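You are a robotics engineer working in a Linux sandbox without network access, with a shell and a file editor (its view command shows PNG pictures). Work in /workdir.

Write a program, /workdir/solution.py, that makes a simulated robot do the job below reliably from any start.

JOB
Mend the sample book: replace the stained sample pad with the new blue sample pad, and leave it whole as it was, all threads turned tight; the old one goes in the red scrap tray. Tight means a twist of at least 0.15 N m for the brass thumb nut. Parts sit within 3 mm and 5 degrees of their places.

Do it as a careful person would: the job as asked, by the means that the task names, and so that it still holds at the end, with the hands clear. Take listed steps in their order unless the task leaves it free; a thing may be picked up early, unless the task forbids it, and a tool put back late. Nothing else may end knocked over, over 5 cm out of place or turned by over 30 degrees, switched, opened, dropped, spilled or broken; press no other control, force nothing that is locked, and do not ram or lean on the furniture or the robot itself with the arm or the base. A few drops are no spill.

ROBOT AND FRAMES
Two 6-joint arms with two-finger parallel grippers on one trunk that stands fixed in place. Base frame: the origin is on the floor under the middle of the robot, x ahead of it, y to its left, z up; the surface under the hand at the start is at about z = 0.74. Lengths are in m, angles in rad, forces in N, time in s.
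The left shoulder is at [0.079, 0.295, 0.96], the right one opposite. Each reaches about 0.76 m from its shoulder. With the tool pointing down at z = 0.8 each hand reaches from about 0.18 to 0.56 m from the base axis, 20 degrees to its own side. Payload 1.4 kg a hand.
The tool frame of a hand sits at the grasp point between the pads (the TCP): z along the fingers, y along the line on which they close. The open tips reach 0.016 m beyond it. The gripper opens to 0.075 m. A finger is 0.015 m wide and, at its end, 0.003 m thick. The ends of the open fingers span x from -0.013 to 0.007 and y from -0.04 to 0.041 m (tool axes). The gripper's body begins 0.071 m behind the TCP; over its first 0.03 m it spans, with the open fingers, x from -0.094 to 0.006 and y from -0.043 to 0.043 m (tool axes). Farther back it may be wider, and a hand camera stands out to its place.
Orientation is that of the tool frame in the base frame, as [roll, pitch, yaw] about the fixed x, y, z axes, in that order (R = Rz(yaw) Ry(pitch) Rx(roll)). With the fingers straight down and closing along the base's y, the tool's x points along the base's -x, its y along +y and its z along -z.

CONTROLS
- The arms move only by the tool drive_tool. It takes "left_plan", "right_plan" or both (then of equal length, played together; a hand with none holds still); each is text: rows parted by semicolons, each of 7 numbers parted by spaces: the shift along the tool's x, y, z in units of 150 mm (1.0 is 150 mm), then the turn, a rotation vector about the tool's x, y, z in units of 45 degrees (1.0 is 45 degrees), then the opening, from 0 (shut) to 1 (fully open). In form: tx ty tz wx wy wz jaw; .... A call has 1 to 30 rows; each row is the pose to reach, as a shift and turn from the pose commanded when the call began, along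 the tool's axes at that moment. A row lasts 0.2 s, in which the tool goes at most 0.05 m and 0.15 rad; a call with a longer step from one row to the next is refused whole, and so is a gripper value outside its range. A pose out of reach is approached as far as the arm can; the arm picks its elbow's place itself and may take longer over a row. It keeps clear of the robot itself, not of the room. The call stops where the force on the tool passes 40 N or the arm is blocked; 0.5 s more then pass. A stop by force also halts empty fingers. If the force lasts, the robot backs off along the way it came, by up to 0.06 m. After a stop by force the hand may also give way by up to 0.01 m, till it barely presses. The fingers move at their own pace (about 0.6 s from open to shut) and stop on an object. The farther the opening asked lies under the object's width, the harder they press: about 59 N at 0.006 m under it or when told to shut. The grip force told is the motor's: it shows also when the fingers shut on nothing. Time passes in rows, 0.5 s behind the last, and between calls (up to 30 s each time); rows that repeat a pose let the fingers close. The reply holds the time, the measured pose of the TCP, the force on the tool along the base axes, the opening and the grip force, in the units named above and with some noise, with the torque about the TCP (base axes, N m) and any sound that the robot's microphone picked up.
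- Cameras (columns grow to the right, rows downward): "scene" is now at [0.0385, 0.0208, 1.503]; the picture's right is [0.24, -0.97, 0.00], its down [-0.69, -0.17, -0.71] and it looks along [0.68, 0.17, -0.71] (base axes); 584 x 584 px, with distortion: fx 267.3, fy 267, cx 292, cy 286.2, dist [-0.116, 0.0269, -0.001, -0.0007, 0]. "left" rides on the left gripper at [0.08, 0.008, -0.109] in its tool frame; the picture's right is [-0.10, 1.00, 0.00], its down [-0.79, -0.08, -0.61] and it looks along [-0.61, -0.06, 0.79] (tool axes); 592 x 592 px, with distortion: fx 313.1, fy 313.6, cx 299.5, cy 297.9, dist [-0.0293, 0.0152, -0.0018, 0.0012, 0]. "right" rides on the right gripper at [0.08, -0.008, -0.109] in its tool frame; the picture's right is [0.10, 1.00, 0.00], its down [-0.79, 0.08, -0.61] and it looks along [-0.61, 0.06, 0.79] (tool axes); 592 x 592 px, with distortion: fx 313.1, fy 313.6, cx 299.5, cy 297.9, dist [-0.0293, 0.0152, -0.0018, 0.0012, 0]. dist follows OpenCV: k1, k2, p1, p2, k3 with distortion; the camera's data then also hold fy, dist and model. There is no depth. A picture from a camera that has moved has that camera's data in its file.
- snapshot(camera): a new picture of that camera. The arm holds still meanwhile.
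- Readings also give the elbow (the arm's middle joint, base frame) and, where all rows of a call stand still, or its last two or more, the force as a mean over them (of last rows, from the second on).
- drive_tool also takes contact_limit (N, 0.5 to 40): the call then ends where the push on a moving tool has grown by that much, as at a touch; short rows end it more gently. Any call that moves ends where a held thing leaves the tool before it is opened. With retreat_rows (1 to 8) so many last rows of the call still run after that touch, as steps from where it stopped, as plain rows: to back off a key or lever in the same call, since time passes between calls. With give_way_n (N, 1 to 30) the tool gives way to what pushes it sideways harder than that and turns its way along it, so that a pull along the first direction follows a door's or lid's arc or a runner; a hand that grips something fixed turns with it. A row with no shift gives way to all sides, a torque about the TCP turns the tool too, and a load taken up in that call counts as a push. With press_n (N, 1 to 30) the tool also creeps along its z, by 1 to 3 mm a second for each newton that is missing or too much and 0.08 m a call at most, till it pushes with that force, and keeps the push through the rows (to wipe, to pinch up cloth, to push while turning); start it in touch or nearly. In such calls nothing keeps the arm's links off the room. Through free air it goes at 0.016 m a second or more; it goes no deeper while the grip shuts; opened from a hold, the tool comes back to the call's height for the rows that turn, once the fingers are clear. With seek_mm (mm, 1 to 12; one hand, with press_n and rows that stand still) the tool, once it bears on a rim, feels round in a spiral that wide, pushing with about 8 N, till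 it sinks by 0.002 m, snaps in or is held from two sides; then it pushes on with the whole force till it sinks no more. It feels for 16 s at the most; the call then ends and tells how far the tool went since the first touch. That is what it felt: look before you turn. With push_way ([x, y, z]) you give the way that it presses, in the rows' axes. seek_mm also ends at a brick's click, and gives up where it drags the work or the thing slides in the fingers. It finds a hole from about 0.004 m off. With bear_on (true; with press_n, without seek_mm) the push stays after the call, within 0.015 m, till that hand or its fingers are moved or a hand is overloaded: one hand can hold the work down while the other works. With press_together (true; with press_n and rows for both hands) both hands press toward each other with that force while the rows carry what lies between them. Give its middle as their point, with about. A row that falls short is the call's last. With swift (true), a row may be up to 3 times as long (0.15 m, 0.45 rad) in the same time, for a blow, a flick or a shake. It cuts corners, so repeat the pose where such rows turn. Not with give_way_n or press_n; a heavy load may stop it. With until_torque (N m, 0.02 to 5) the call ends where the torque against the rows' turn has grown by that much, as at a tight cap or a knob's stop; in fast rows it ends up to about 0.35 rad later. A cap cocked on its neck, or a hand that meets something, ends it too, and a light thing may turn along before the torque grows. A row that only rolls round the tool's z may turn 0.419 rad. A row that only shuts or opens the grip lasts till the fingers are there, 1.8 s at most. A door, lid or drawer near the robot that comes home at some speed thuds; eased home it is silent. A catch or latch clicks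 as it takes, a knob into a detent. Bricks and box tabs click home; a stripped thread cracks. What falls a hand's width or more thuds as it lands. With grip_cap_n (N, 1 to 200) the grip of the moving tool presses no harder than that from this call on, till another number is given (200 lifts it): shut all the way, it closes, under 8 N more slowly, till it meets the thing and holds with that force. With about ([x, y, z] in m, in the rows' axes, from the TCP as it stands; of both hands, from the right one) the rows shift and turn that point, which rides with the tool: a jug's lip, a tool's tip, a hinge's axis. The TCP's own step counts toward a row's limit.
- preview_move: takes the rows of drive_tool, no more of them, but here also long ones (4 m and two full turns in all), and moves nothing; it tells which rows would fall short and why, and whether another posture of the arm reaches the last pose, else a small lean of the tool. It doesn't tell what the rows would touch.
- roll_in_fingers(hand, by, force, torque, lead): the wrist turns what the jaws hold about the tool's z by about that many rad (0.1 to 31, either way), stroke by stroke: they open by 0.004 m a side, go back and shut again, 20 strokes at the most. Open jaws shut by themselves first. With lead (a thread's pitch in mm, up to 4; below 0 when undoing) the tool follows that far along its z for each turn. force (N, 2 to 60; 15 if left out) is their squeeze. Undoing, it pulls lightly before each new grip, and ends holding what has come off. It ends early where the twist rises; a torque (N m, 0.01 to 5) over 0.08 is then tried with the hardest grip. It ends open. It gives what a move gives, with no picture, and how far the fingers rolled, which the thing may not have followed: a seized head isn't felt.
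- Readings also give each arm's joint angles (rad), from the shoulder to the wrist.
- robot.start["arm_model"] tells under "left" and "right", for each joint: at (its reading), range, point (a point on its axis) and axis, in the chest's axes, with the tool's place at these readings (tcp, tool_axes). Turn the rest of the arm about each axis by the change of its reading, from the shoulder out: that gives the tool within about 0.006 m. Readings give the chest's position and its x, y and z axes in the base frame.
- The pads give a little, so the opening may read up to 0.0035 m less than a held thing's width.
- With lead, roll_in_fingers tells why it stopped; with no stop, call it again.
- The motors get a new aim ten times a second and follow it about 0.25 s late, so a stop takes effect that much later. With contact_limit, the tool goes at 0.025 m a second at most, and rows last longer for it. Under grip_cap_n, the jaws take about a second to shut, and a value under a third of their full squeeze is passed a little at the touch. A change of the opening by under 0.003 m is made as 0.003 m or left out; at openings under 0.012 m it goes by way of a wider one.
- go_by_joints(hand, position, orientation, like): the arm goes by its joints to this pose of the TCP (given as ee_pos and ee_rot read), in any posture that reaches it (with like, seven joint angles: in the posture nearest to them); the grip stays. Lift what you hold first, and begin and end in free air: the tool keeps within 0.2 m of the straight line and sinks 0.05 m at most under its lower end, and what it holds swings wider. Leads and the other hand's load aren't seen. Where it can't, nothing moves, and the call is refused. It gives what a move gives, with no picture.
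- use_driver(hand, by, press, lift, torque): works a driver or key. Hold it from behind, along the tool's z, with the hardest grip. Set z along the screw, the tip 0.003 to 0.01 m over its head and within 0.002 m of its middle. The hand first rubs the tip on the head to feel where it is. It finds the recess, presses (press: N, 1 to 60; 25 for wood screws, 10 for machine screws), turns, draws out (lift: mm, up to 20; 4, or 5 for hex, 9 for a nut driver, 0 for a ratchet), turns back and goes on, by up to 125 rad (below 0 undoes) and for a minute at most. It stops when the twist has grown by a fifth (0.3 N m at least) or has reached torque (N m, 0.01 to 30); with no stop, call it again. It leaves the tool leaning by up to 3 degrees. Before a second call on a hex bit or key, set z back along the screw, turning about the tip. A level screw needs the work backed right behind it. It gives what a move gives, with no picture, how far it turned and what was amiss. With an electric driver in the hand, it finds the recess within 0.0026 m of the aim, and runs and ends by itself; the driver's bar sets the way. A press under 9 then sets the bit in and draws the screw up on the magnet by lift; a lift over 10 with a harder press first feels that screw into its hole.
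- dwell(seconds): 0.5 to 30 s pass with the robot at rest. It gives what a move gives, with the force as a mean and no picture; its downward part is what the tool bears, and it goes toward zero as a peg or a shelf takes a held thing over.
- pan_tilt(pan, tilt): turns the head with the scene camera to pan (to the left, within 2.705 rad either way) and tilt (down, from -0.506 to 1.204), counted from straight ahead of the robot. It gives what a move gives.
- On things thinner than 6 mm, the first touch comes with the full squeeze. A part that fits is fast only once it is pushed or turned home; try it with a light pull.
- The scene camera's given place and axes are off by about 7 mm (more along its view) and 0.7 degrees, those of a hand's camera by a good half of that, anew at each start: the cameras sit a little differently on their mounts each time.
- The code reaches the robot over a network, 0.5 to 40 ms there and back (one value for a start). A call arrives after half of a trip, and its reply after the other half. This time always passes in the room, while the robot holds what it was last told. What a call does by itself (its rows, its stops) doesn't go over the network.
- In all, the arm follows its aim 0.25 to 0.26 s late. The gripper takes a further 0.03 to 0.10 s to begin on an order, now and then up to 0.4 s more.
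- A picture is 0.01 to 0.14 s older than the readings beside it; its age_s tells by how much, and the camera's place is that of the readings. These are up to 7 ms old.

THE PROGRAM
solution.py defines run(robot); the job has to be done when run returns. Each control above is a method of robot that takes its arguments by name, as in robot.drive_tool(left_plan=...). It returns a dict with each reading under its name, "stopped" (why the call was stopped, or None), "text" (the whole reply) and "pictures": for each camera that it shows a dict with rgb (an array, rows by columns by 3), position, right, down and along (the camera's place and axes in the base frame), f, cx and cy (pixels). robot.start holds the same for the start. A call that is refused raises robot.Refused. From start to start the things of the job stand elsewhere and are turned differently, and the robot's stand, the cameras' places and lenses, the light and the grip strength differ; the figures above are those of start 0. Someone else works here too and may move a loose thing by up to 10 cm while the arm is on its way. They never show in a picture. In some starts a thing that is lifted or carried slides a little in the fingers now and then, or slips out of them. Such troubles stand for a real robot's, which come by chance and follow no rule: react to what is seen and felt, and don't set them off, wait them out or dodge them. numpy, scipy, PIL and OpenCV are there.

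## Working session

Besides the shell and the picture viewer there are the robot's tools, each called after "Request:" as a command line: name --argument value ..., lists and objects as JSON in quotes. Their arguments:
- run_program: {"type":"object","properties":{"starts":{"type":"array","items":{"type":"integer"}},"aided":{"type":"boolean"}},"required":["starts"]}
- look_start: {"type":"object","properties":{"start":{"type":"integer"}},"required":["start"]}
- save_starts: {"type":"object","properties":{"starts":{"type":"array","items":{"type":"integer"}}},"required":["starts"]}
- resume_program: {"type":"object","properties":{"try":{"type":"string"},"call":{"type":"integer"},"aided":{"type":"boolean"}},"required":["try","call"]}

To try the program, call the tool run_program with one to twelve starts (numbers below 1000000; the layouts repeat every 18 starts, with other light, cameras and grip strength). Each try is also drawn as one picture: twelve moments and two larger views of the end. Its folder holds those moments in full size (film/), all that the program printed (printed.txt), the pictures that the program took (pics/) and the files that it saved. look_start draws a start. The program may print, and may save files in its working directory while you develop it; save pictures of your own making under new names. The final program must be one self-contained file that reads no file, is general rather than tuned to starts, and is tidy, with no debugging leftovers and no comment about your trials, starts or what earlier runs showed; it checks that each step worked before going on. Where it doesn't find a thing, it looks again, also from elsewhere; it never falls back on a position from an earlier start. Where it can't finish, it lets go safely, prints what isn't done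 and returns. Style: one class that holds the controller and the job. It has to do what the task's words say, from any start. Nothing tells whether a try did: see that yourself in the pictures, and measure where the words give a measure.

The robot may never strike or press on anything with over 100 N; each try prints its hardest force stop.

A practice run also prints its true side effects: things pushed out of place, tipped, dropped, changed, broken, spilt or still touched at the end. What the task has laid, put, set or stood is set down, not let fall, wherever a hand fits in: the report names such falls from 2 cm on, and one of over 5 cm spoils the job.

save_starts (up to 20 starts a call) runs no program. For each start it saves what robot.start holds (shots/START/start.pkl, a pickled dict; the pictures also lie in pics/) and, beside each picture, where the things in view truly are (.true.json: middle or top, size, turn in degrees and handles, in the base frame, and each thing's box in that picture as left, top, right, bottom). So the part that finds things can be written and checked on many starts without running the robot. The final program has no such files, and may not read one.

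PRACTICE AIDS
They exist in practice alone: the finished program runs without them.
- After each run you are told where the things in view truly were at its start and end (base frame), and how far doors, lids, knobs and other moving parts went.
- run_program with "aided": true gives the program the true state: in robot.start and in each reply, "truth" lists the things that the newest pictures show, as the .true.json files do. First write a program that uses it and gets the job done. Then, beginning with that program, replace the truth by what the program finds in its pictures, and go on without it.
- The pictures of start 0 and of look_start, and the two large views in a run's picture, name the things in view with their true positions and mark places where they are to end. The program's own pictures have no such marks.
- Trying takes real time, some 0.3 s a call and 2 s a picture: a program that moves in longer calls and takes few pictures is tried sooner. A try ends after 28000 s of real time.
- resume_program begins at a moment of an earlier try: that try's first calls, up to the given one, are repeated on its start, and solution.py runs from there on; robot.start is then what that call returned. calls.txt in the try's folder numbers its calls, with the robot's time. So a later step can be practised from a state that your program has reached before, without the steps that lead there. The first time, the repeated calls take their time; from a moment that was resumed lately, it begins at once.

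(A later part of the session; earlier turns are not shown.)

Request:
run_program --starts '[54,55,56,57,58,59,60,61,62,65,66,67]' --aided true

```text
start 54: the program ran to its end; ended at 1688 s after 1165 calls; force stops 0; side effects: none; picture: runs/027_start54/film.png
truly, at the start (base frame, m): sample book middle [0.473, 0.164, 0.77], turned -143.0 degrees; red sample pad middle [0.473, 0.164, 0.754], turned -143.0 degrees; green sample pad middle [0.473, 0.164, 0.766], turned -143.0 degrees; blue sample pad middle [0.631, 0.443, 0.752], turned 113.0 degrees; front cover middle [0.473, 0.164, 0.788], turned -143.0 degrees; brass thumb nut middle [0.522, 0.182, 0.799], turned -143.0 degrees; brass thumb nut middle [0.443, 0.121, 0.799], turned -143.0 degrees; stained sample pad middle [0.473, 0.164, 0.778], turned -143.0 degrees; scrap tray top [0.559, -0.139, 0.744], turned -87.0 degrees; spare pad board middle [0.559, 0.379, 0.746], turned -76.0 degrees; red scrap tray middle [0.559, -0.139, 0.755], turned -87.0 degrees
truly, at the end (base frame, m): sample book middle [0.472, 0.165, 0.77], turned -143.0 degrees; red sample pad middle [0.472, 0.165, 0.754], turned -143.0 degrees; green sample pad middle [0.472, 0.165, 0.766], turned -143.0 degrees; blue sample pad middle [0.472, 0.165, 0.778], turned -143.0 degrees; front cover middle [0.472, 0.165, 0.788], turned -142.0 degrees; brass thumb nut middle [0.521, 0.183, 0.799], turned -48.0 degrees; brass thumb nut middle [0.442, 0.122, 0.799], turned -102.0 degrees; stained sample pad middle [0.558, -0.142, 0.75], turned -87.0 degrees; scrap tray top [0.559, -0.139, 0.744], turned -87.0 degrees; spare pad board middle [0.556, 0.377, 0.746], turned -75.0 degrees; red scrap tray middle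 [0.559, -0.139, 0.755], turned -87.0 degrees

start 55: the program ran to its end; ended at 816 s after 511 calls; force stops 0; side effects: sample stained was dropped, not set down; picture: runs/027_start55/film.png
truly, at the start (base frame, m): sample book middle [0.544, 0.117, 0.77], turned -137.0 degrees; red sample pad middle [0.544, 0.117, 0.754], turned -137.0 degrees; green sample pad middle [0.544, 0.117, 0.766], turned -137.0 degrees; blue sample pad middle [0.603, 0.294, 0.758], turned -55.0 degrees; front cover middle [0.544, 0.117, 0.788], turned -137.0 degrees; brass thumb nut middle [0.591, 0.14, 0.799], turned -137.0 degrees; brass thumb nut middle [0.519, 0.071, 0.799], turned -137.0 degrees; stained sample pad middle [0.544, 0.117, 0.778], turned -137.0 degrees; scrap tray top [0.565, -0.107, 0.744], turned -81.0 degrees; red scrap tray middle [0.565, -0.107, 0.755], turned -81.0 degrees; spare pad board middle [0.597, 0.342, 0.746], turned -107.0 degrees
truly, at the end (base frame, m): sample book middle [0.374, 0.161, 0.77], turned -110.0 degrees; red sample pad middle [0.374, 0.161, 0.754], turned -110.0 degrees; green sample pad middle [0.374, 0.161, 0.766], turned -109.0 degrees; blue sample pad middle [0.603, 0.294, 0.758], turned -55.0 degrees; front cover middle [0.38, 0.425, 0.744], turned 0.0 degrees; brass thumb nut middle [0.391, 0.353, 0.747], turned -65.0 degrees; brass thumb nut middle [0.332, 0.355, 0.747], turned 109.0 degrees; stained sample pad middle [0.296, 0.141, 0.746], turned -102.0 degrees; scrap tray top [0.565, -0.107, 0.744], turned -81.0 degrees; spare pad board middle [0.597, 0.342, 0.746], turned -107.0 degrees; red scrap tray middle [0.565, -0.107, 0.755], turned -81.0 degrees

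start 56: the program ran to its end; ended at 1699 s after 1195 calls; force stops 0; side effects: none; picture: runs/027_start56/film.png
truly, at the start (base frame, m): sample book middle [0.514, 0.093, 0.77], turned -127.0 degrees; red sample pad middle [0.514, 0.093, 0.754], turned -127.0 degrees; green sample pad middle [0.514, 0.093, 0.766], turned -127.0 degrees; blue sample pad middle [0.592, 0.324, 0.758], turned -169.0 degrees; front cover middle [0.514, 0.093, 0.788], turned -127.0 degrees; brass thumb nut middle [0.557, 0.123, 0.799], turned -127.0 degrees; brass thumb nut middle [0.497, 0.044, 0.799], turned -127.0 degrees; stained sample pad middle [0.514, 0.093, 0.778], turned -127.0 degrees; scrap tray top [0.534, -0.152, 0.744], turned -77.0 degrees; red scrap tray middle [0.534, -0.152, 0.755], turned -77.0 degrees; spare pad board middle [0.616, 0.388, 0.746], turned -82.0 degrees
truly, at the end (base frame, m): sample book middle [0.513, 0.093, 0.77], turned -127.0 degrees; red sample pad middle [0.512, 0.093, 0.754], turned -127.0 degrees; green sample pad middle [0.513, 0.093, 0.766], turned -127.0 degrees; blue sample pad middle [0.513, 0.093, 0.778], turned -127.0 degrees; front cover middle [0.513, 0.093, 0.788], turned -127.0 degrees; brass thumb nut middle [0.555, 0.124, 0.799], turned 58.0 degrees; brass thumb nut middle [0.496, 0.043, 0.799], turned -138.0 degrees; stained sample pad middle [0.533, -0.15, 0.75], turned 103.0 degrees; scrap tray top [0.534, -0.152, 0.744], turned -77.0 degrees; red scrap tray middle [0.534, -0.152, 0.755], turned -77.0 degrees; spare pad board middle [0.616, 0.388, 0.746], turned -82.0 degrees

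start 57: the program ran to its end; ended at 1816 s after 1229 calls; force stops 0; side effects: none; picture: runs/027_start57/film.png
truly, at the start (base frame, m): sample book middle [0.516, 0.134, 0.77], turned -104.0 degrees; red sample pad middle [0.516, 0.134, 0.754], turned -104.0 degrees; green sample pad middle [0.516, 0.134, 0.766], turned -104.0 degrees; blue sample pad middle [0.638, 0.456, 0.758], turned 1.0 degrees; front cover middle [0.516, 0.134, 0.788], turned -104.0 degrees; brass thumb nut middle [0.544, 0.178, 0.799], turned -104.0 degrees; brass thumb nut middle [0.519, 0.081, 0.799], turned -104.0 degrees; stained sample pad middle [0.516, 0.134, 0.778], turned -104.0 degrees; scrap tray top [0.583, -0.134, 0.744], turned -115.0 degrees; spare pad board middle [0.639, 0.371, 0.746], turned -80.0 degrees; red scrap tray middle [0.583, -0.134, 0.755], turned -115.0 degrees
truly, at the end (base frame, m): sample book middle [0.514, 0.133, 0.77], turned -104.0 degrees; red sample pad middle [0.513, 0.134, 0.754], turned -104.0 degrees; green sample pad middle [0.514, 0.134, 0.766], turned -104.0 degrees; blue sample pad middle [0.514, 0.134, 0.778], turned -105.0 degrees; front cover middle [0.513, 0.134, 0.788], turned -104.0 degrees; brass thumb nut middle [0.541, 0.178, 0.799], turned -12.0 degrees; brass thumb nut middle [0.517, 0.081, 0.799], turned -27.0 degrees; stained sample pad middle [0.549, -0.148, 0.75], turned -116.0 degrees; scrap tray top [0.583, -0.134, 0.744], turned -115.0 degrees; spare pad board middle [0.639, 0.371, 0.746], turned -80.0 degrees; red scrap tray middle [0.583, -0.134, 0.755], turned -115.0 degrees

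start 58: the program ran to its end; ended at 854 s after 549 calls; force stops 2, the hardest at 40 N; side effects: sample stained is still touched; picture: runs/027_start58/film.png
truly, at the start (base frame, m): sample book middle [0.552, 0.236, 0.77], turned -146.0 degrees; red sample pad middle [0.552, 0.236, 0.754], turned -146.0 degrees; green sample pad middle [0.552, 0.236, 0.766], turned -146.0 degrees; blue sample pad middle [0.673, 0.596, 0.758], turned 151.0 degrees; front cover middle [0.552, 0.236, 0.788], turned -146.0 degrees; brass thumb nut middle [0.602, 0.251, 0.799], turned -146.0 degrees; brass thumb nut middle [0.52, 0.194, 0.799], turned -146.0 degrees; stained sample pad middle [0.552, 0.236, 0.778], turned -146.0 degrees; scrap tray top [0.631, 0.003, 0.744], turned -81.0 degrees; red scrap tray middle [0.631, 0.003, 0.755], turned -81.0 degrees
truly, at the end (base frame, m): sample book middle [0.382, 0.201, 0.77], turned -104.0 degrees; red sample pad middle [0.383, 0.201, 0.754], turned -104.0 degrees; green sample pad middle [0.382, 0.201, 0.766], turned -104.0 degrees; blue sample pad middle [0.673, 0.596, 0.758], turned 151.0 degrees; front cover middle [0.391, 0.424, 0.744], turned 0.0 degrees; brass thumb nut middle [0.391, 0.353, 0.747], turned 167.0 degrees; brass thumb nut middle [0.33, 0.353, 0.747], turned 63.0 degrees; stained sample pad middle [0.588, -0.003, 0.77], turned -126.0 degrees; scrap tray top [0.631, 0.003, 0.744], turned -81.0 degrees; red scrap tray middle [0.631, 0.003, 0.755], turned -81.0 degrees; sample book leaflet middle [0.87, 0.241, 0.873], turned -90.0 degrees; spare pad board middle [0.634, 0.51, 0.746], turned -92.0 degrees

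start 59: the program ran to its end; ended at 842 s after 540 calls; force stops 0; side effects: none; picture: runs/027_start59/film.png
truly, at the start (base frame, m): sample book middle [0.467, 0.199, 0.77], turned -52.0 degrees; red sample pad middle [0.467, 0.199, 0.754], turned -52.0 degrees; green sample pad middle [0.467, 0.199, 0.766], turned -52.0 degrees; blue sample pad middle [0.554, 0.514, 0.758], turned -130.0 degrees; front cover middle [0.467, 0.199, 0.788], turned -52.0 degrees; brass thumb nut middle [0.449, 0.248, 0.799], turned -52.0 degrees; brass thumb nut middle [0.511, 0.17, 0.799], turned -52.0 degrees; stained sample pad middle [0.467, 0.199, 0.778], turned -52.0 degrees; scrap tray top [0.485, -0.065, 0.744], turned -105.0 degrees; spare pad board middle [0.534, 0.45, 0.746], turned -82.0 degrees; red scrap tray middle [0.485, -0.065, 0.755], turned -105.0 degrees; sample book leaflet middle [0.778, 0.248, 0.873], turned -96.0 degrees
truly, at the end (base frame, m): sample book middle [0.391, 0.2, 0.77], turned -103.0 degrees; red sample pad middle [0.391, 0.2, 0.754], turned -103.0 degrees; green sample pad middle [0.391, 0.2, 0.766], turned -103.0 degrees; blue sample pad middle [0.503, 0.414, 0.758], turned -156.0 degrees; front cover middle [0.333, 0.498, 0.744], turned 90.0 degrees; brass thumb nut middle [0.446, 0.444, 0.747], turned 35.0 degrees; brass thumb nut middle [0.333, 0.366, 0.747], turned 107.0 degrees; stained sample pad middle [0.47, -0.057, 0.75], turned -106.0 degrees; scrap tray top [0.485, -0.065, 0.744], turned -105.0 degrees; spare pad board middle [0.534, 0.45, 0.746], turned -82.0 degrees; sample book leaflet middle [0.778, 0.248, 0.873], turned -96.0 degrees; red scrap tray middle [0.485, -0.065, 0.755], turned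 -105.0 degrees

start 60: the program ran to its end; ended at 828 s after 514 calls; force stops 1, the hardest at 40 N; side effects: none; picture: runs/027_start60/film.png
truly, at the start (base frame, m): sample book middle [0.528, 0.142, 0.77], turned -105.0 degrees; red sample pad middle [0.528, 0.142, 0.754], turned -105.0 degrees; green sample pad middle [0.528, 0.142, 0.766], turned -105.0 degrees; blue sample pad middle [0.644, 0.435, 0.758], turned -6.0 degrees; front cover middle [0.528, 0.142, 0.788], turned -105.0 degrees; brass thumb nut middle [0.557, 0.186, 0.799], turned -105.0 degrees; brass thumb nut middle [0.53, 0.089, 0.799], turned -105.0 degrees; stained sample pad middle [0.528, 0.142, 0.778], turned -105.0 degrees; scrap tray top [0.638, -0.092, 0.744], turned -93.0 degrees; spare pad board middle [0.597, 0.353, 0.746], turned -105.0 degrees; red scrap tray middle [0.638, -0.092, 0.755], turned -93.0 degrees
truly, at the end (base frame, m): sample book middle [0.375, 0.176, 0.77], turned -106.0 degrees; red sample pad middle [0.375, 0.176, 0.754], turned -106.0 degrees; green sample pad middle [0.375, 0.176, 0.766], turned -106.0 degrees; blue sample pad middle [0.644, 0.435, 0.758], turned -6.0 degrees; front cover middle [0.39, 0.425, 0.744], turned 1.0 degrees; brass thumb nut middle [0.39, 0.352, 0.747], turned -59.0 degrees; brass thumb nut middle [0.331, 0.354, 0.747], turned 107.0 degrees; stained sample pad middle [0.369, -0.025, 0.746], turned -44.0 degrees; scrap tray top [0.638, -0.092, 0.744], turned -93.0 degrees; spare pad board middle [0.597, 0.353, 0.746], turned -105.0 degrees

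start 61: the program ran to its end; ended at 1620 s after 1127 calls; force stops 0; side effects: none; picture: runs/027_start61/film.png
truly, at the start (base frame, m): sample book middle [0.495, 0.141, 0.77], turned -82.0 degrees; red sample pad middle [0.495, 0.141, 0.754], turned -82.0 degrees; green sample pad middle [0.495, 0.141, 0.766], turned -82.0 degrees; blue sample pad middle [0.545, 0.324, 0.758], turned 98.0 degrees; front cover middle [0.495, 0.141, 0.788], turned -82.0 degrees; brass thumb nut middle [0.504, 0.193, 0.799], turned -82.0 degrees; brass thumb nut middle [0.518, 0.094, 0.799], turned -82.0 degrees; stained sample pad middle [0.495, 0.141, 0.778], turned -82.0 degrees; scrap tray top [0.534, -0.18, 0.744], turned -115.0 degrees; spare pad board middle [0.53, 0.372, 0.746], turned -76.0 degrees; red scrap tray middle [0.534, -0.18, 0.755], turned -115.0 degrees
truly, at the end (base frame, m): sample book middle [0.492, 0.14, 0.77], turned -83.0 degrees; red sample pad middle [0.492, 0.14, 0.754], turned -82.0 degrees; green sample pad middle [0.492, 0.14, 0.766], turned -83.0 degrees; blue sample pad middle [0.492, 0.141, 0.778], turned -83.0 degrees; front cover middle [0.492, 0.14, 0.788], turned -83.0 degrees; brass thumb nut middle [0.502, 0.192, 0.799], turned 99.0 degrees; brass thumb nut middle [0.514, 0.093, 0.799], turned 1.0 degrees; stained sample pad middle [0.534, -0.183, 0.75], turned 65.0 degrees; scrap tray top [0.534, -0.18, 0.744], turned -115.0 degrees; spare pad board middle [0.53, 0.372, 0.746], turned -76.0 degrees; red scrap tray middle [0.534, -0.18, 0.755], turned -115.0 degrees

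start 62: the program ran to its end; ended at 1654 s after 1157 calls; force stops 0; side effects: none; picture: runs/027_start62/film.png
truly, at the start (base frame, m): sample book middle [0.512, 0.101, 0.77], turned -96.0 degrees; red sample pad middle [0.512, 0.101, 0.754], turned -96.0 degrees; green sample pad middle [0.512, 0.101, 0.766], turned -96.0 degrees; blue sample pad middle [0.657, 0.252, 0.758], turned -91.0 degrees; front cover middle [0.512, 0.101, 0.788], turned -96.0 degrees; brass thumb nut middle [0.533, 0.149, 0.799], turned -96.0 degrees; brass thumb nut middle [0.522, 0.05, 0.799], turned -96.0 degrees; stained sample pad middle [0.512, 0.101, 0.778], turned -96.0 degrees; scrap tray top [0.591, -0.194, 0.744], turned -62.0 degrees; spare pad board middle [0.642, 0.236, 0.746], turned -90.0 degrees; red scrap tray middle [0.591, -0.194, 0.755], turned -62.0 degrees
truly, at the end (base frame, m): sample book middle [0.508, 0.098, 0.77], turned -96.0 degrees; red sample pad middle [0.508, 0.098, 0.754], turned -97.0 degrees; green sample pad middle [0.508, 0.098, 0.766], turned -96.0 degrees; blue sample pad middle [0.508, 0.098, 0.778], turned -96.0 degrees; front cover middle [0.508, 0.098, 0.788], turned -97.0 degrees; brass thumb nut middle [0.529, 0.146, 0.799], turned 45.0 degrees; brass thumb nut middle [0.518, 0.046, 0.799], turned -7.0 degrees; stained sample pad middle [0.578, -0.203, 0.75], turned -62.0 degrees; scrap tray top [0.591, -0.194, 0.744], turned -62.0 degrees; red scrap tray middle [0.591, -0.194, 0.755], turned -62.0 degrees; spare pad board middle [0.642, 0.236, 0.746], turned -90.0 degrees

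start 65: the program ran to its end; ended at 1621 s after 1155 calls; force stops 0; side effects: none; picture: runs/027_start65/film.png
truly, at the start (base frame, m): sample book middle [0.524, 0.238, 0.77], turned -43.0 degrees; red sample pad middle [0.524, 0.238, 0.754], turned -43.0 degrees; green sample pad middle [0.524, 0.238, 0.766], turned -43.0 degrees; blue sample pad middle [0.523, 0.393, 0.758], turned -29.0 degrees; front cover middle [0.524, 0.238, 0.788], turned -43.0 degrees; brass thumb nut middle [0.498, 0.284, 0.799], turned -43.0 degrees; brass thumb nut middle [0.571, 0.216, 0.799], turned -43.0 degrees; stained sample pad middle [0.524, 0.238, 0.778], turned -43.0 degrees; scrap tray top [0.484, -0.058, 0.744], turned -84.0 degrees; spare pad board middle [0.512, 0.429, 0.746], turned -89.0 degrees; red scrap tray middle [0.484, -0.058, 0.755], turned -84.0 degrees
truly, at the end (base frame, m): sample book middle [0.52, 0.234, 0.77], turned -43.0 degrees; red sample pad middle [0.521, 0.234, 0.754], turned -43.0 degrees; green sample pad middle [0.521, 0.234, 0.766], turned -43.0 degrees; blue sample pad middle [0.521, 0.234, 0.778], turned -43.0 degrees; front cover middle [0.521, 0.234, 0.788], turned -43.0 degrees; brass thumb nut middle [0.495, 0.28, 0.799], turned -175.0 degrees; brass thumb nut middle [0.568, 0.212, 0.799], turned -50.0 degrees; stained sample pad middle [0.485, -0.06, 0.75], turned 96.0 degrees; scrap tray top [0.484, -0.058, 0.744], turned -84.0 degrees; spare pad board middle [0.512, 0.429, 0.746], turned -89.0 degrees; red scrap tray middle [0.484, -0.058, 0.755], turned -84.0 degrees

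start 66: the program ran to its end; ended at 810 s after 498 calls; force stops 0; side effects: none; picture: runs/027_start66/film.png
truly, at the start (base frame, m): sample book middle [0.505, 0.163, 0.77], turned -74.0 degrees; red sample pad middle [0.505, 0.163, 0.754], turned -74.0 degrees; green sample pad middle [0.505, 0.163, 0.766], turned -74.0 degrees; blue sample pad middle [0.598, 0.358, 0.758], turned -93.0 degrees; front cover middle [0.505, 0.163, 0.788], turned -74.0 degrees; brass thumb nut middle [0.506, 0.216, 0.799], turned -74.0 degrees; brass thumb nut middle [0.535, 0.12, 0.799], turned -74.0 degrees; stained sample pad middle [0.505, 0.163, 0.778], turned -74.0 degrees; scrap tray top [0.556, -0.128, 0.744], turned -93.0 degrees; spare pad board middle [0.547, 0.381, 0.746], turned -82.0 degrees; red scrap tray middle [0.556, -0.128, 0.755], turned -93.0 degrees
truly, at the end (base frame, m): sample book middle [0.386, 0.189, 0.77], turned -104.0 degrees; red sample pad middle [0.386, 0.189, 0.754], turned -104.0 degrees; green sample pad middle [0.386, 0.189, 0.766], turned -104.0 degrees; blue sample pad middle [0.598, 0.358, 0.758], turned -93.0 degrees; front cover middle [0.415, 0.426, 0.744], turned -90.0 degrees; brass thumb nut middle [0.332, 0.413, 0.747], turned 77.0 degrees; brass thumb nut middle [0.343, 0.353, 0.747], turned 63.0 degrees; stained sample pad middle [0.431, -0.092, 0.746], turned -94.0 degrees; scrap tray top [0.556, -0.128, 0.744], turned -93.0 degrees; spare pad board middle [0.547, 0.381, 0.746], turned -82.0 degrees; red scrap tray middle [0.556, -0.128, 0.755], turned -93.0 degrees

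start 67: the program ran to its end; ended at 1659 s after 1130 calls; force stops 0; side effects: none; picture: runs/027_start67/film.png
truly, at the start (base frame, m): sample book middle [0.522, 0.099, 0.77], turned -124.0 degrees; red sample pad middle [0.522, 0.099, 0.754], turned -124.0 degrees; green sample pad middle [0.522, 0.099, 0.766], turned -124.0 degrees; blue sample pad middle [0.645, 0.417, 0.758], turned -173.0 degrees; front cover middle [0.522, 0.099, 0.788], turned -124.0 degrees; brass thumb nut middle [0.563, 0.132, 0.799], turned -124.0 degrees; brass thumb nut middle [0.507, 0.049, 0.799], turned -124.0 degrees; stained sample pad middle [0.522, 0.099, 0.778], turned -124.0 degrees; scrap tray top [0.609, -0.151, 0.744], turned -65.0 degrees; red scrap tray middle [0.609, -0.151, 0.755], turned -65.0 degrees
truly, at the end (base frame, m): sample book middle [0.52, 0.101, 0.77], turned -124.0 degrees; red sample pad middle [0.519, 0.101, 0.754], turned -124.0 degrees; green sample pad middle [0.52, 0.101, 0.766], turned -124.0 degrees; blue sample pad middle [0.519, 0.101, 0.778], turned -124.0 degrees; front cover middle [0.519, 0.1, 0.788], turned -124.0 degrees; brass thumb nut middle [0.561, 0.133, 0.799], turned 59.0 degrees; brass thumb nut middle [0.505, 0.05, 0.799], turned -47.0 degrees; stained sample pad middle [0.586, -0.178, 0.75], turned 115.0 degrees; scrap tray top [0.609, -0.151, 0.744], turned -65.0 degrees; spare pad board middle [0.59, 0.375, 0.746], turned -96.0 degrees; red scrap tray middle [0.609, -0.151, 0.755], turned -65.0 degrees
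```

```bash
cd /workdir; for d in runs/027_*; do echo "== $d $(grep CHECKPOINT $d/log.txt | tail -1)"; grep "Setback\|SETBACK\|mended\|Not done\|Error\|!!" $d/log.txt | cut -c1-200 | head -14; done
```

```text
== runs/027_start54 CHECKPOINT return_book  1112 t1612
   !! 1 drive_tool None ["right joints allow a turn about the tool's z of: [2.094, -2.094]"]
   !! 2 drive_tool None ["right joints allow a turn about the tool's z of: [2.094, -2.094]"]
   !! 4 drive_tool None ["left joints allow a turn about the tool's z of: [2.094, -2.094]"]
   !! 5 drive_tool None ["left joints allow a turn about the tool's z of: [2.094, -2.094]"]
   !! 7 drive_tool None ["left joints allow a turn about the tool's z of: [2.094, -2.094]"]
   !! 9 drive_tool None ["left joints allow a turn about the tool's z of: [2.094, -2.094]"]
   !! 11 drive_tool None ["left joints allow a turn about the tool's z of: [2.094, -2.094]"]
   !! 13 drive_tool None ["left joints allow a turn about the tool's z of: [2.094, -2.094]"]
   !! 15 drive_tool None ["left joints allow a turn about the tool's z of: [2.094, -2.094]"]
   !! 17 drive_tool None ["left joints allow a turn about the tool's z of: [2.094, -2.094]"]
   !! 18 drive_tool None ["left joints allow a turn about the tool's z of: [2.094, -2.094]"]
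   !! 20 drive_tool None ["left joints allow a turn about the tool's z of: [2.094, -2.094]"]
   !! 21 drive_tool None ["left joints allow a turn about the tool's z of: [2.094, -2.094]"]
   !! 23 drive_tool None ["left joints allow a turn about the tool's z of: [0.698, -3.491]"]
== runs/027_start55 CHECKPOINT scrap  500 t795
   !! 1 drive_tool None ["right joints allow a turn about the tool's z of: [2.094, -2.094]"]
   !! 2 drive_tool None ["right joints allow a turn about the tool's z of: [2.094, -2.094]"]
   !! 4 drive_tool None ["left joints allow a turn about the tool's z of: [2.094, -2.094]"]
   !! 5 drive_tool None ["left joints allow a turn about the tool's z of: [2.094, -2.094]"]
   !! 7 drive_tool None ["left joints allow a turn about the tool's z of: [2.094, -2.094]"]
   !! 9 drive_tool None ["left joints allow a turn about the tool's z of: [2.094, -2.094]"]
   !! 11 drive_tool None ["left joints allow a turn about the tool's z of: [2.094, -2.094]"]
   !! 13 drive_tool None ["left joints allow a turn about the tool's z of: [2.094, -2.094]"]
   !! 15 drive_tool None ["left joints allow a turn about the tool's z of: [2.094, -2.094]"]
   !! 17 drive_tool None ["left joints allow a turn about the tool's z of: [2.094, -2.094]"]
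   !! 19 drive_tool None ["left joints allow a turn about the tool's z of: [0.698, -0.349]"]
   !! 21 drive_tool None ["left joints allow a turn about the tool's z of: [1.222, -2.793]"]
   !! 23 drive_tool None ["left joints allow a turn about the tool's z of: [2.094, -2.094]"]
   !! 25 drive_tool None ["left joints allow a turn about the tool's z of: [2.094, -2.094]"]
== runs/027_start56 CHECKPOINT return_book  1172 t1662
   !! 1 drive_tool None ["right joints allow a turn about the tool's z of: [2.094, -2.094]"]
   !! 2 drive_tool None ["right joints allow a turn about the tool's z of: [2.094, -2.094]"]
   !! 4 drive_tool None ["left joints allow a turn about the tool's z of: [2.094, -2.094]"]
   !! 5 drive_tool None ["left joints allow a turn about the tool's z of: [2.094, -2.094]"]
   !! 7 drive_tool None ["left joints allow a turn about the tool's z of: [2.094, -2.094]"]
   !! 9 drive_tool None ["left joints allow a turn about the tool's z of: [2.094, -2.094]"]
   !! 11 drive_tool None ["left joints allow a turn about the tool's z of: [2.094, -2.094]"]
   !! 13 drive_tool None ["left joints allow a turn about the tool's z of: [2.094, -2.094]"]
   !! 15 drive_tool None ["left joints allow a turn about the tool's z of: [2.094, -2.094]"]
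   !! 17 drive_tool None ["left joints allow a turn about the tool's z of: [2.094, -2.094]"]
   !! 18 drive_tool None ["left joints allow a turn about the tool's z of: [2.094, -2.094]"]
   !! 20 drive_tool None ["left joints allow a turn about the tool's z of: [0.698, -0.698]"]
   !! 22 drive_tool None ["left joints allow a turn about the tool's z of: [1.222, -2.793]"]
   !! 24 drive_tool None ["left joints allow a turn about the tool's z of: [2.094, -2.094]"]
== runs/027_start57 CHECKPOINT return_book  1211 t1785
   !! 1 drive_tool None ["right joints allow a turn about the tool's z of: [2.094, -2.094]"]
   !! 2 drive_tool None ["right joints allow a turn about the tool's z of: [2.094, -2.094]"]
   !! 4 drive_tool None ["left joints allow a turn about the tool's z of: [2.094, -2.094]"]
   !! 5 drive_tool None ["left joints allow a turn about the tool's z of: [2.094, -2.094]"]
   !! 7 drive_tool None ["left joints allow a turn about the tool's z of: [2.094, -2.094]"]
   !! 9 drive_tool None ["left joints allow a turn about the tool's z of: [2.094, -2.094]"]
   !! 11 drive_tool None ["left joints allow a turn about the tool's z of: [2.094, -2.094]"]
   !! 13 drive_tool None ["left joints allow a turn about the tool's z of: [2.094, -2.094]"]
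   !! 15 drive_tool None ["left joints allow a turn about the tool's z of: [2.094, -2.094]"]
   !! 17 drive_tool None ["left joints allow a turn about the tool's z of: [2.094, -2.094]"]
   !! 19 drive_tool None ["left joints allow a turn about the tool's z of: [0.698, -0.524]"]
   !! 21 drive_tool None ["left joints allow a turn about the tool's z of: [1.222, -2.793]"]
   !! 23 drive_tool None ["left joints allow a turn about the tool's z of: [2.094, -2.094]"]
   !! 25 drive_tool None ["left joints allow a turn about the tool's z of: [2.094, -2.094]"]
== runs/027_start58 CHECKPOINT scrap  530 t827
   !! 1 drive_tool None ["right joints allow a turn about the tool's z of: [2.094, -2.094]"]
   !! 2 drive_tool None ["right joints allow a turn about the tool's z of: [2.094, -2.094]"]
   !! 4 drive_tool None ["left joints allow a turn about the tool's z of: [2.094, -2.094]"]
   !! 5 drive_tool None ["left joints allow a turn about the tool's z of: [2.094, -2.094]"]
   !! 7 drive_tool None ["left joints allow a turn about the tool's z of: [2.094, -2.094]"]
   !! 9 drive_tool None ["left joints allow a turn about the tool's z of: [2.094, -2.094]"]
   !! 11 drive_tool None ["left joints allow a turn about the tool's z of: [2.094, -2.094]"]
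   !! 13 drive_tool None ["left joints allow a turn about the tool's z of: [2.094, -2.094]"]
   !! 15 drive_tool None ["left joints allow a turn about the tool's z of: [2.094, -2.094]"]
   !! 17 drive_tool None ["left joints allow a turn about the tool's z of: [2.094, -2.094]"]
   !! 19 drive_tool None ["left joints allow a turn about the tool's z of: [0.698, -0.524]"]
   !! 21 drive_tool None ["left joints allow a turn about the tool's z of: [1.222, -2.793]"]
   !! 23 drive_tool None ["left joints allow a turn about the tool's z of: [2.094, -2.094]"]
   !! 25 drive_tool None ["left joints allow a turn about the tool's z of: [2.094, -2.094]"]
== runs/027_start59 CHECKPOINT put_on blue pad 523 t817
   !! 1 drive_tool None ["right joints allow a turn about the tool's z of: [2.094, -2.094]"]
   !! 2 drive_tool None ["right joints allow a turn about the tool's z of: [2.094, -2.094]"]
   !! 4 drive_tool None ["left joints allow a turn about the tool's z of: [2.094, -2.094]"]
   !! 5 drive_tool None ["left joints allow a turn about the tool's z of: [2.094, -2.094]"]
   !! 7 drive_tool None ["left joints allow a turn about the tool's z of: [2.094, -2.094]"]
   !! 9 drive_tool None ["left joints allow a turn about the tool's z of: [2.094, -2.094]"]
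   !! 11 drive_tool None ["left joints allow a turn about the tool's z of: [2.094, -2.094]"]
   !! 13 drive_tool None ["left joints allow a turn about the tool's z of: [2.094, -2.094]"]
   !! 15 drive_tool None ["left joints allow a turn about the tool's z of: [2.094, -2.094]"]
   !! 17 drive_tool None ["left joints allow a turn about the tool's z of: [2.094, -2.094]"]
   !! 19 drive_tool None ["left joints allow a turn about the tool's z of: [0.698, -3.491]"]
   !! 21 drive_tool None ["left joints allow a turn about the tool's z of: [1.222, -2.967]"]
   !! 23 drive_tool None ["left joints allow a turn about the tool's z of: [2.094, -2.094]"]
   !! 25 drive_tool None ["left joints allow a turn about the tool's z of: [2.094, -2.094]"]
== runs/027_start60 CHECKPOINT scrap  482 t773
   !! 1 drive_tool None ["right joints allow a turn about the tool's z of: [2.094, -2.094]"]
   !! 2 drive_tool None ["right joints allow a turn about the tool's z of: [2.094, -2.094]"]
   !! 4 drive_tool None ["left joints allow a turn about the tool's z of: [2.094, -2.094]"]
   !! 5 drive_tool None ["left joints allow a turn about the tool's z of: [2.094, -2.094]"]
   !! 7 drive_tool None ["left joints allow a turn about the tool's z of: [2.094, -2.094]"]
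   !! 9 drive_tool None ["left joints allow a turn about the tool's z of: [2.094, -2.094]"]
   !! 11 drive_tool None ["left joints allow a turn about the tool's z of: [2.094, -2.094]"]
   !! 13 drive_tool None ["left joints allow a turn about the tool's z of: [2.094, -2.094]"]
   !! 15 drive_tool None ["left joints allow a turn about the tool's z of: [2.094, -2.094]"]
   !! 17 drive_tool None ["left joints allow a turn about the tool's z of: [2.094, -2.094]"]
   !! 19 drive_tool None ["left joints allow a turn about the tool's z of: [0.698, -0.698]"]
   !! 21 drive_tool None ["left joints allow a turn about the tool's z of: [1.222, -2.793]"]
   !! 23 drive_tool None ["left joints allow a turn about the tool's z of: [2.094, -2.094]"]
   !! 25 drive_tool None ["left joints allow a turn about the tool's z of: [2.094, -2.094]"]
== runs/027_start61 CHECKPOINT return_book  1086 t1565
   !! 1 drive_tool None ["right joints allow a turn about the tool's z of: [2.094, -2.094]"]
   !! 2 drive_tool None ["right joints allow a turn about the tool's z of: [2.094, -2.094]"]
   !! 4 drive_tool None ["left joints allow a turn about the tool's z of: [2.094, -2.094]"]
   !! 5 drive_tool None ["left joints allow a turn about the tool's z of: [2.094, -2.094]"]
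   !! 7 drive_tool None ["left joints allow a turn about the tool's z of: [2.094, -2.094]"]
   !! 9 drive_tool None ["left joints allow a turn about the tool's z of: [2.094, -2.094]"]
   !! 11 drive_tool None ["left joints allow a turn about the tool's z of: [2.094, -2.094]"]
   !! 13 drive_tool None ["left joints allow a turn about the tool's z of: [2.094, -2.094]"]
   !! 15 drive_tool None ["left joints allow a turn about the tool's z of: [2.094, -2.094]"]
   !! 17 drive_tool None ["left joints allow a turn about the tool's z of: [2.094, -2.094]"]
   !! 19 drive_tool None ["left joints allow a turn about the tool's z of: [0.698, -3.491]"]
   !! 21 drive_tool None ["left joints allow a turn about the tool's z of: [1.222, -2.967]"]
   !! 23 drive_tool None ["left joints allow a turn about the tool's z of: [2.094, -2.094]"]
   !! 25 drive_tool None ["left joints allow a turn about the tool's z of: [2.094, -2.094]"]
== runs/027_start62 CHECKPOINT return_book  1131 t1618
   !! 1 drive_tool None ["right joints allow a turn about the tool's z of: [2.094, -2.094]"]
   !! 2 drive_tool None ["right joints allow a turn about the tool's z of: [2.094, -2.094]"]
   !! 4 drive_tool None ["left joints allow a turn about the tool's z of: [2.094, -2.094]"]
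   !! 5 drive_tool None ["left joints allow a turn about the tool's z of: [2.094, -2.094]"]
   !! 7 drive_tool None ["left joints allow a turn about the tool's z of: [2.094, -2.094]"]
   !! 9 drive_tool None ["left joints allow a turn about the tool's z of: [2.094, -2.094]"]
   !! 11 drive_tool None ["left joints allow a turn about the tool's z of: [2.094, -2.094]"]
   !! 13 drive_tool None ["left joints allow a turn about the tool's z of: [2.094, -2.094]"]
   !! 15 drive_tool None ["left joints allow a turn about the tool's z of: [2.094, -2.094]"]
   !! 17 drive_tool None ["left joints allow a turn about the tool's z of: [2.094, -2.094]"]
   !! 19 drive_tool None ["left joints allow a turn about the tool's z of: [0.698, -0.349]"]
   !! 21 drive_tool None ["left joints allow a turn about the tool's z of: [1.222, -2.793]"]
   !! 23 drive_tool None ["left joints allow a turn about the tool's z of: [2.094, -2.094]"]
   !! 25 drive_tool None ["left joints allow a turn about the tool's z of: [2.094, -2.094]"]
== runs/027_start65 CHECKPOINT return_book  1114 t1568
   !! 1 drive_tool None ["right joints allow a turn about the tool's z of: [2.094, -2.094]"]
   !! 2 drive_tool None ["right joints allow a turn about the tool's z of: [2.094, -2.094]"]
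   !! 4 drive_tool None ["left joints allow a turn about the tool's z of: [2.094, -2.094]"]
   !! 5 drive_tool None ["left joints allow a turn about the tool's z of: [2.094, -2.094]"]
   !! 7 drive_tool None ["left joints allow a turn about the tool's z of: [2.094, -2.094]"]
   !! 9 drive_tool None ["left joints allow a turn about the tool's z of: [2.094, -2.094]"]
   !! 11 drive_tool None ["left joints allow a turn about the tool's z of: [2.094, -2.094]"]
   !! 13 drive_tool None ["left joints allow a turn about the tool's z of: [2.094, -2.094]"]
   !! 15 drive_tool None ["left joints allow a turn about the tool's z of: [2.094, -2.094]"]
   !! 17 drive_tool None ["left joints allow a turn about the tool's z of: [2.094, -2.094]"]
   !! 19 drive_tool None ["left joints allow a turn about the tool's z of: [0.698, -3.491]"]
   !! 21 drive_tool None ["left joints allow a turn about the tool's z of: [1.222, -2.967]"]
   !! 23 drive_tool None ["left joints allow a turn about the tool's z of: [2.094, -2.094]"]
   !! 25 drive_tool None ["left joints allow a turn about the tool's z of: [2.094, -2.094]"]
== runs/027_start66 CHECKPOINT scrap  487 t793
   !! 1 drive_tool None ["right joints allow a turn about the tool's z of: [2.094, -2.094]"]
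   !! 2 drive_tool None ["right joints allow a turn about the tool's z of: [2.094, -2.094]"]
   !! 4 drive_tool None ["left joints allow a turn about the tool's z of: [2.094, -2.094]"]
   !! 5 drive_tool None ["left joints allow a turn about the tool's z of: [2.094, -2.094]"]
   !! 7 drive_tool None ["left joints allow a turn about the tool's z of: [2.094, -2.094]"]
   !! 9 drive_tool None ["left joints allow a turn about the tool's z of: [2.094, -2.094]"]
   !! 11 drive_tool None ["left joints allow a turn about the tool's z of: [2.094, -2.094]"]
   !! 13 drive_tool None ["left joints allow a turn about the tool's z of: [2.094, -2.094]"]
   !! 15 drive_tool None ["left joints allow a turn about the tool's z of: [2.094, -2.094]"]
   !! 17 drive_tool None ["left joints allow a turn about the tool's z of: [2.094, -2.094]"]
   !! 19 drive_tool None ["left joints allow a turn about the tool's z of: [0.698, -3.491]"]
   !! 21 drive_tool None ["left joints allow a turn about the tool's z of: [1.222, -2.967]"]
   !! 23 drive_tool None ["left joints allow a turn about the tool's z of: [2.094, -2.094]"]
   !! 25 drive_tool None ["left joints allow a turn about the tool's z of: [2.094, -2.094]"]
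== runs/027_start67 CHECKPOINT return_book  1109 t1624
   !! 1 drive_tool None ["right joints allow a turn about the tool's z of: [2.094, -2.094]"]
   !! 2 drive_tool None ["right joints allow a turn about the tool's z of: [2.094, -2.094]"]
   !! 4 drive_tool None ["left joints allow a turn about the tool's z of: [2.094, -2.094]"]
   !! 5 drive_tool None ["left joints allow a turn about the tool's z of: [2.094, -2.094]"]
   !! 7 drive_tool None ["left joints allow a turn about the tool's z of: [2.094, -2.094]"]
   !! 9 drive_tool None ["left joints allow a turn about the tool's z of: [2.094, -2.094]"]
   !! 11 drive_tool None ["left joints allow a turn about the tool's z of: [2.094, -2.094]"]
   !! 13 drive_tool None ["left joints allow a turn about the tool's z of: [2.094, -2.094]"]
   !! 15 drive_tool None ["left joints allow a turn about the tool's z of: [2.094, -2.094]"]
   !! 17 drive_tool None ["left joints allow a turn about the tool's z of: [2.094, -2.094]"]
   !! 18 drive_tool None ["left joints allow a turn about the tool's z of: [2.094, -2.094]"]
   !! 20 drive_tool None ["left joints allow a turn about the tool's z of: [0.698, -0.698]"]
   !! 22 drive_tool None ["left joints allow a turn about the tool's z of: [1.222, -2.793]"]
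   !! 24 drive_tool None ["left joints allow a turn about the tool's z of: [2.094, -2.094]"]
```

```bash
cd /workdir; ls; ls dev; ls runs | tail -20; wc -l dev/*.py; grep "Setback\|SETBACK\|mended\|Not done\|Error" runs/027_*/log.txt | cut -c1-220
```

```text
dev
pics
runs
shots
solution.py
start0
dbg.py
ed.py
exp.py
exp_dis.py
exp_ins.py
exp_main.py
exp_torque.py
fits.py
lay.py
lib.py
mk.sh
mont.py
old
p1_geom.py
p2_vis.py
p2b_find.py
p3_ctl.py
p4_job.py
021_start35
022_start9
023_start1
023_start10
023_start9
024_start9
025_start9
026_start9
027_start54
027_start55
027_start56
027_start57
027_start58
027_start59
027_start60
027_start61
027_start62
027_start65
027_start66
027_start67
   77 dev/dbg.py
    8 dev/ed.py
    9 dev/exp.py
   66 dev/exp_dis.py
   62 dev/exp_ins.py
    8 dev/exp_main.py
   30 dev/exp_torque.py
   12 dev/fits.py
   27 dev/lay.py
   28 dev/lib.py
   18 dev/mont.py
  166 dev/p1_geom.py
  291 dev/p2_vis.py
  118 dev/p2b_find.py
  498 dev/p3_ctl.py
  396 dev/p4_job.py
 1814 total
runs/027_start54/log.txt:The sample book is mended.
runs/027_start55/log.txt:Setback: the left arm stopped short: stopped in row 6 (left hand): the held thing left the tool; the commanded pose is now the measured one.
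runs/027_start55/log.txt:SETBACK 446 ['mend:1460', 'work:1401', 'take_off:1144', 'lift_off:1169', 'put_aside:1039', 'set_down:1020', 'travel:732', 'move:724', 'drive:1544', 'drive:701']
runs/027_start55/log.txt:Setback: the stained pad slipped out of the fingers.
runs/027_start55/log.txt:SETBACK 448 ['mend:1456', 'free_hand:1425', 'move:724', 'drive:1544', 'drive:706']
runs/027_start55/log.txt:Setback: the stained pad lies out of reach.
runs/027_start55/log.txt:SETBACK 480 ['mend:1460', 'work:1403', 'scrap:1372', 'plan_carry:1071', 'rake:1052']
runs/027_start55/log.txt:Setback: the stained pad lies out of reach.
runs/027_start55/log.txt:SETBACK 492 ['mend:1460', 'work:1403', 'scrap:1372', 'plan_carry:1071', 'rake:1052']
runs/027_start55/log.txt:Setback: the stained pad lies out of reach.
runs/027_start55/log.txt:SETBACK 504 ['mend:1460', 'work:1403', 'scrap:1372', 'plan_carry:1071', 'rake:1052']
runs/027_start55/log.txt:Not done: the stained pad isn't in the tray; the blue pad isn't in; the cover isn't on; the nuts haven't been tightened
runs/027_start56/log.txt:The sample book is mended.
runs/027_start57/log.txt:Setback: the scrap tray isn't where it was.
runs/027_start57/log.txt:SETBACK 483 ['mend:1460', 'work:1403', 'scrap:1374', 'set_down:1023', 'track:801']
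runs/027_start57/log.txt:Setback: the cover doesn't go down on the posts.
runs/027_start57/log.txt:SETBACK 607 ['mend:1460', 'work:1406', 'put_on:1192', 'rock_down:1215']
runs/027_start57/log.txt:The sample book is mended.
runs/027_start58/log.txt:Setback: the left arm stopped short: stopped in row 14 (left hand): the held thing left the tool; the commanded pose is now the measured one.
runs/027_start58/log.txt:SETBACK 453 ['mend:1460', 'work:1401', 'take_off:1144', 'lift_off:1158', 'move:724', 'drive:1544', 'drive:701']
runs/027_start58/log.txt:Setback: the stained pad slipped out of the fingers.
runs/027_start58/log.txt:SETBACK 455 ['mend:1456', 'free_hand:1425', 'move:724', 'drive:1544', 'drive:706']
runs/027_start58/log.txt:Setback: the scrap tray isn't where it was.
runs/027_start58/log.txt:SETBACK 511 ['mend:1460', 'work:1403', 'scrap:1374', 'set_down:1023', 'track:801']
runs/027_start58/log.txt:Setback: the scrap tray isn't where it was.
runs/027_start58/log.txt:SETBACK 544 ['mend:1460', 'work:1403', 'scrap:1374', 'set_down:1023', 'track:801']
runs/027_start58/log.txt:Setback: the right arm stopped short: stopped in row 8 (right hand): the force on the tool passed its limit at 40 N (the readings are from after the stop); the commanded pose is now the measured 
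runs/027_start58/log.txt:SETBACK 546 ['mend:1456', 'free_hand:1425', 'move:724', 'drive:1544', 'drive:701']
runs/027_start58/log.txt:Setback: the right arm stopped short: stopped in row 2 (right hand): the force on the tool passed its limit at 40 N (the readings are from after the stop); the commanded pose is now the measured 
runs/027_start58/log.txt:SETBACK 548 ['mend:1456', 'free_hand:1425', 'move:724', 'drive:1544', 'drive:701']
runs/027_start58/log.txt:Not done: the stained pad isn't in the tray; the blue pad isn't in; the cover isn't on; the nuts haven't been tightened
runs/027_start59/log.txt:Setback: the left arm stopped short: stopped in row 11 (left hand): the held thing left the tool; the commanded pose is now the measured one.
runs/027_start59/log.txt:SETBACK 397 ['mend:1460', 'work:1399', 'unscrew:1297', 'lift_off:1169', 'put_aside:1039', 'set_down:1020', 'travel:732', 'move:724', 'drive:1544', 'drive:701']
runs/027_start59/log.txt:Setback: the first nut slipped out of the fingers.
runs/027_start59/log.txt:SETBACK 399 ['mend:1456', 'free_hand:1425', 'move:724', 'drive:1544', 'drive:706']
runs/027_start59/log.txt:Setback: the left arm stopped short: stopped in row 6 (left hand): the held thing left the tool; the commanded pose is now the measured one.
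runs/027_start59/log.txt:SETBACK 512 ['mend:1460', 'work:1404', 'put_on:1185', 'set_down:1020', 'travel:732', 'move:724', 'drive:1544', 'drive:701']
runs/027_start59/log.txt:Setback: the blue pad slipped out of the fingers.
runs/027_start59/log.txt:SETBACK 514 ['mend:1456', 'free_hand:1425', 'move:724', 'drive:1544', 'drive:706']
runs/027_start59/log.txt:Setback: the left arm stopped short: stopped in row 12 (left hand): the held thing left the tool; the commanded pose is now the measured one.
runs/027_start59/log.txt:SETBACK 537 ['mend:1460', 'work:1404', 'put_on:1185', 'set_down:1020', 'travel:732', 'move:724', 'drive:1544', 'drive:701']
runs/027_start59/log.txt:Setback: the blue pad slipped out of the fingers.
runs/027_start59/log.txt:SETBACK 539 ['mend:1456', 'free_hand:1425', 'move:724', 'drive:1544', 'drive:706']
runs/027_start59/log.txt:Not done: the blue pad isn't in; the cover isn't on; the nuts haven't been tightened
runs/027_start60/log.txt:Setback: the stained pad has shifted in the fingers.
runs/027_start60/log.txt:SETBACK 469 ['mend:1460', 'work:1403', 'scrap:1373', 'pick:1005', 'view_past_load:781']
runs/027_start60/log.txt:Setback: the right arm stopped short: stopped in row 1 (right hand): the held thing left the tool; the commanded pose is now the measured one.
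runs/027_start60/log.txt:SETBACK 471 ['mend:1456', 'free_hand:1425', 'move:724', 'drive:1544', 'drive:701']
runs/027_start60/log.txt:Setback: the stained pad slipped out of the fingers.
runs/027_start60/log.txt:SETBACK 473 ['mend:1456', 'free_hand:1425', 'move:724', 'drive:1544', 'drive:706']
runs/027_start60/log.txt:Setback: the scrap tray isn't where it was.
runs/027_start60/log.txt:SETBACK 497 ['mend:1460', 'work:1403', 'scrap:1374', 'set_down:1023', 'track:801']
runs/027_start60/log.txt:Setback: the right arm stopped short: stopped in row 4 (right hand): the force on the tool passed its limit at 40 N (the readings are from after the stop); the commanded pose is now the measured 
runs/027_start60/log.txt:SETBACK 499 ['mend:1456', 'free_hand:1425', 'move:724', 'drive:1544', 'drive:701']
runs/027_start60/log.txt:Not done: the stained pad isn't in the tray; the blue pad isn't in; the cover isn't on; the nuts haven't been tightened
runs/027_start61/log.txt:Setback: the stained pad wasn't seen well from all sides.
runs/027_start61/log.txt:SETBACK 485 ['mend:1460', 'work:1403', 'scrap:1370', 'calibrate_joints:915']
runs/027_start61/log.txt:The sample book is mended.
runs/027_start62/log.txt:The sample book is mended.
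runs/027_start65/log.txt:The sample book is mended.
runs/027_start66/log.txt:Setback: the right arm stopped short: stopped in row 13 (right hand): the held thing left the tool; the commanded pose is now the measured one.
runs/027_start66/log.txt:SETBACK 451 ['mend:1460', 'work:1403', 'scrap:1374', 'set_down:1020', 'travel:732', 'move:724', 'drive:1544', 'drive:701']
runs/027_start66/log.txt:Setback: the stained pad slipped out of the fingers.
runs/027_start66/log.txt:SETBACK 453 ['mend:1456', 'free_hand:1425', 'move:724', 'drive:1544', 'drive:706']
runs/027_start66/log.txt:Setback: the stained pad lies out of reach.
runs/027_start66/log.txt:SETBACK 468 ['mend:1460', 'work:1403', 'scrap:1372', 'plan_carry:1071', 'rake:1052']
runs/027_start66/log.txt:Setback: the stained pad lies out of reach.
runs/027_start66/log.txt:SETBACK 480 ['mend:1460', 'work:1403', 'scrap:1372', 'plan_carry:1071', 'rake:1052']
runs/027_start66/log.txt:Setback: the stained pad lies out of reach.
runs/027_start66/log.txt:SETBACK 491 ['mend:1460', 'work:1403', 'scrap:1372', 'plan_carry:1071', 'rake:1052']
runs/027_start66/log.txt:Not done: the stained pad isn't in the tray; the blue pad isn't in; the cover isn't on; the nuts haven't been tightened
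runs/027_start67/log.txt:The sample book is mended.
```

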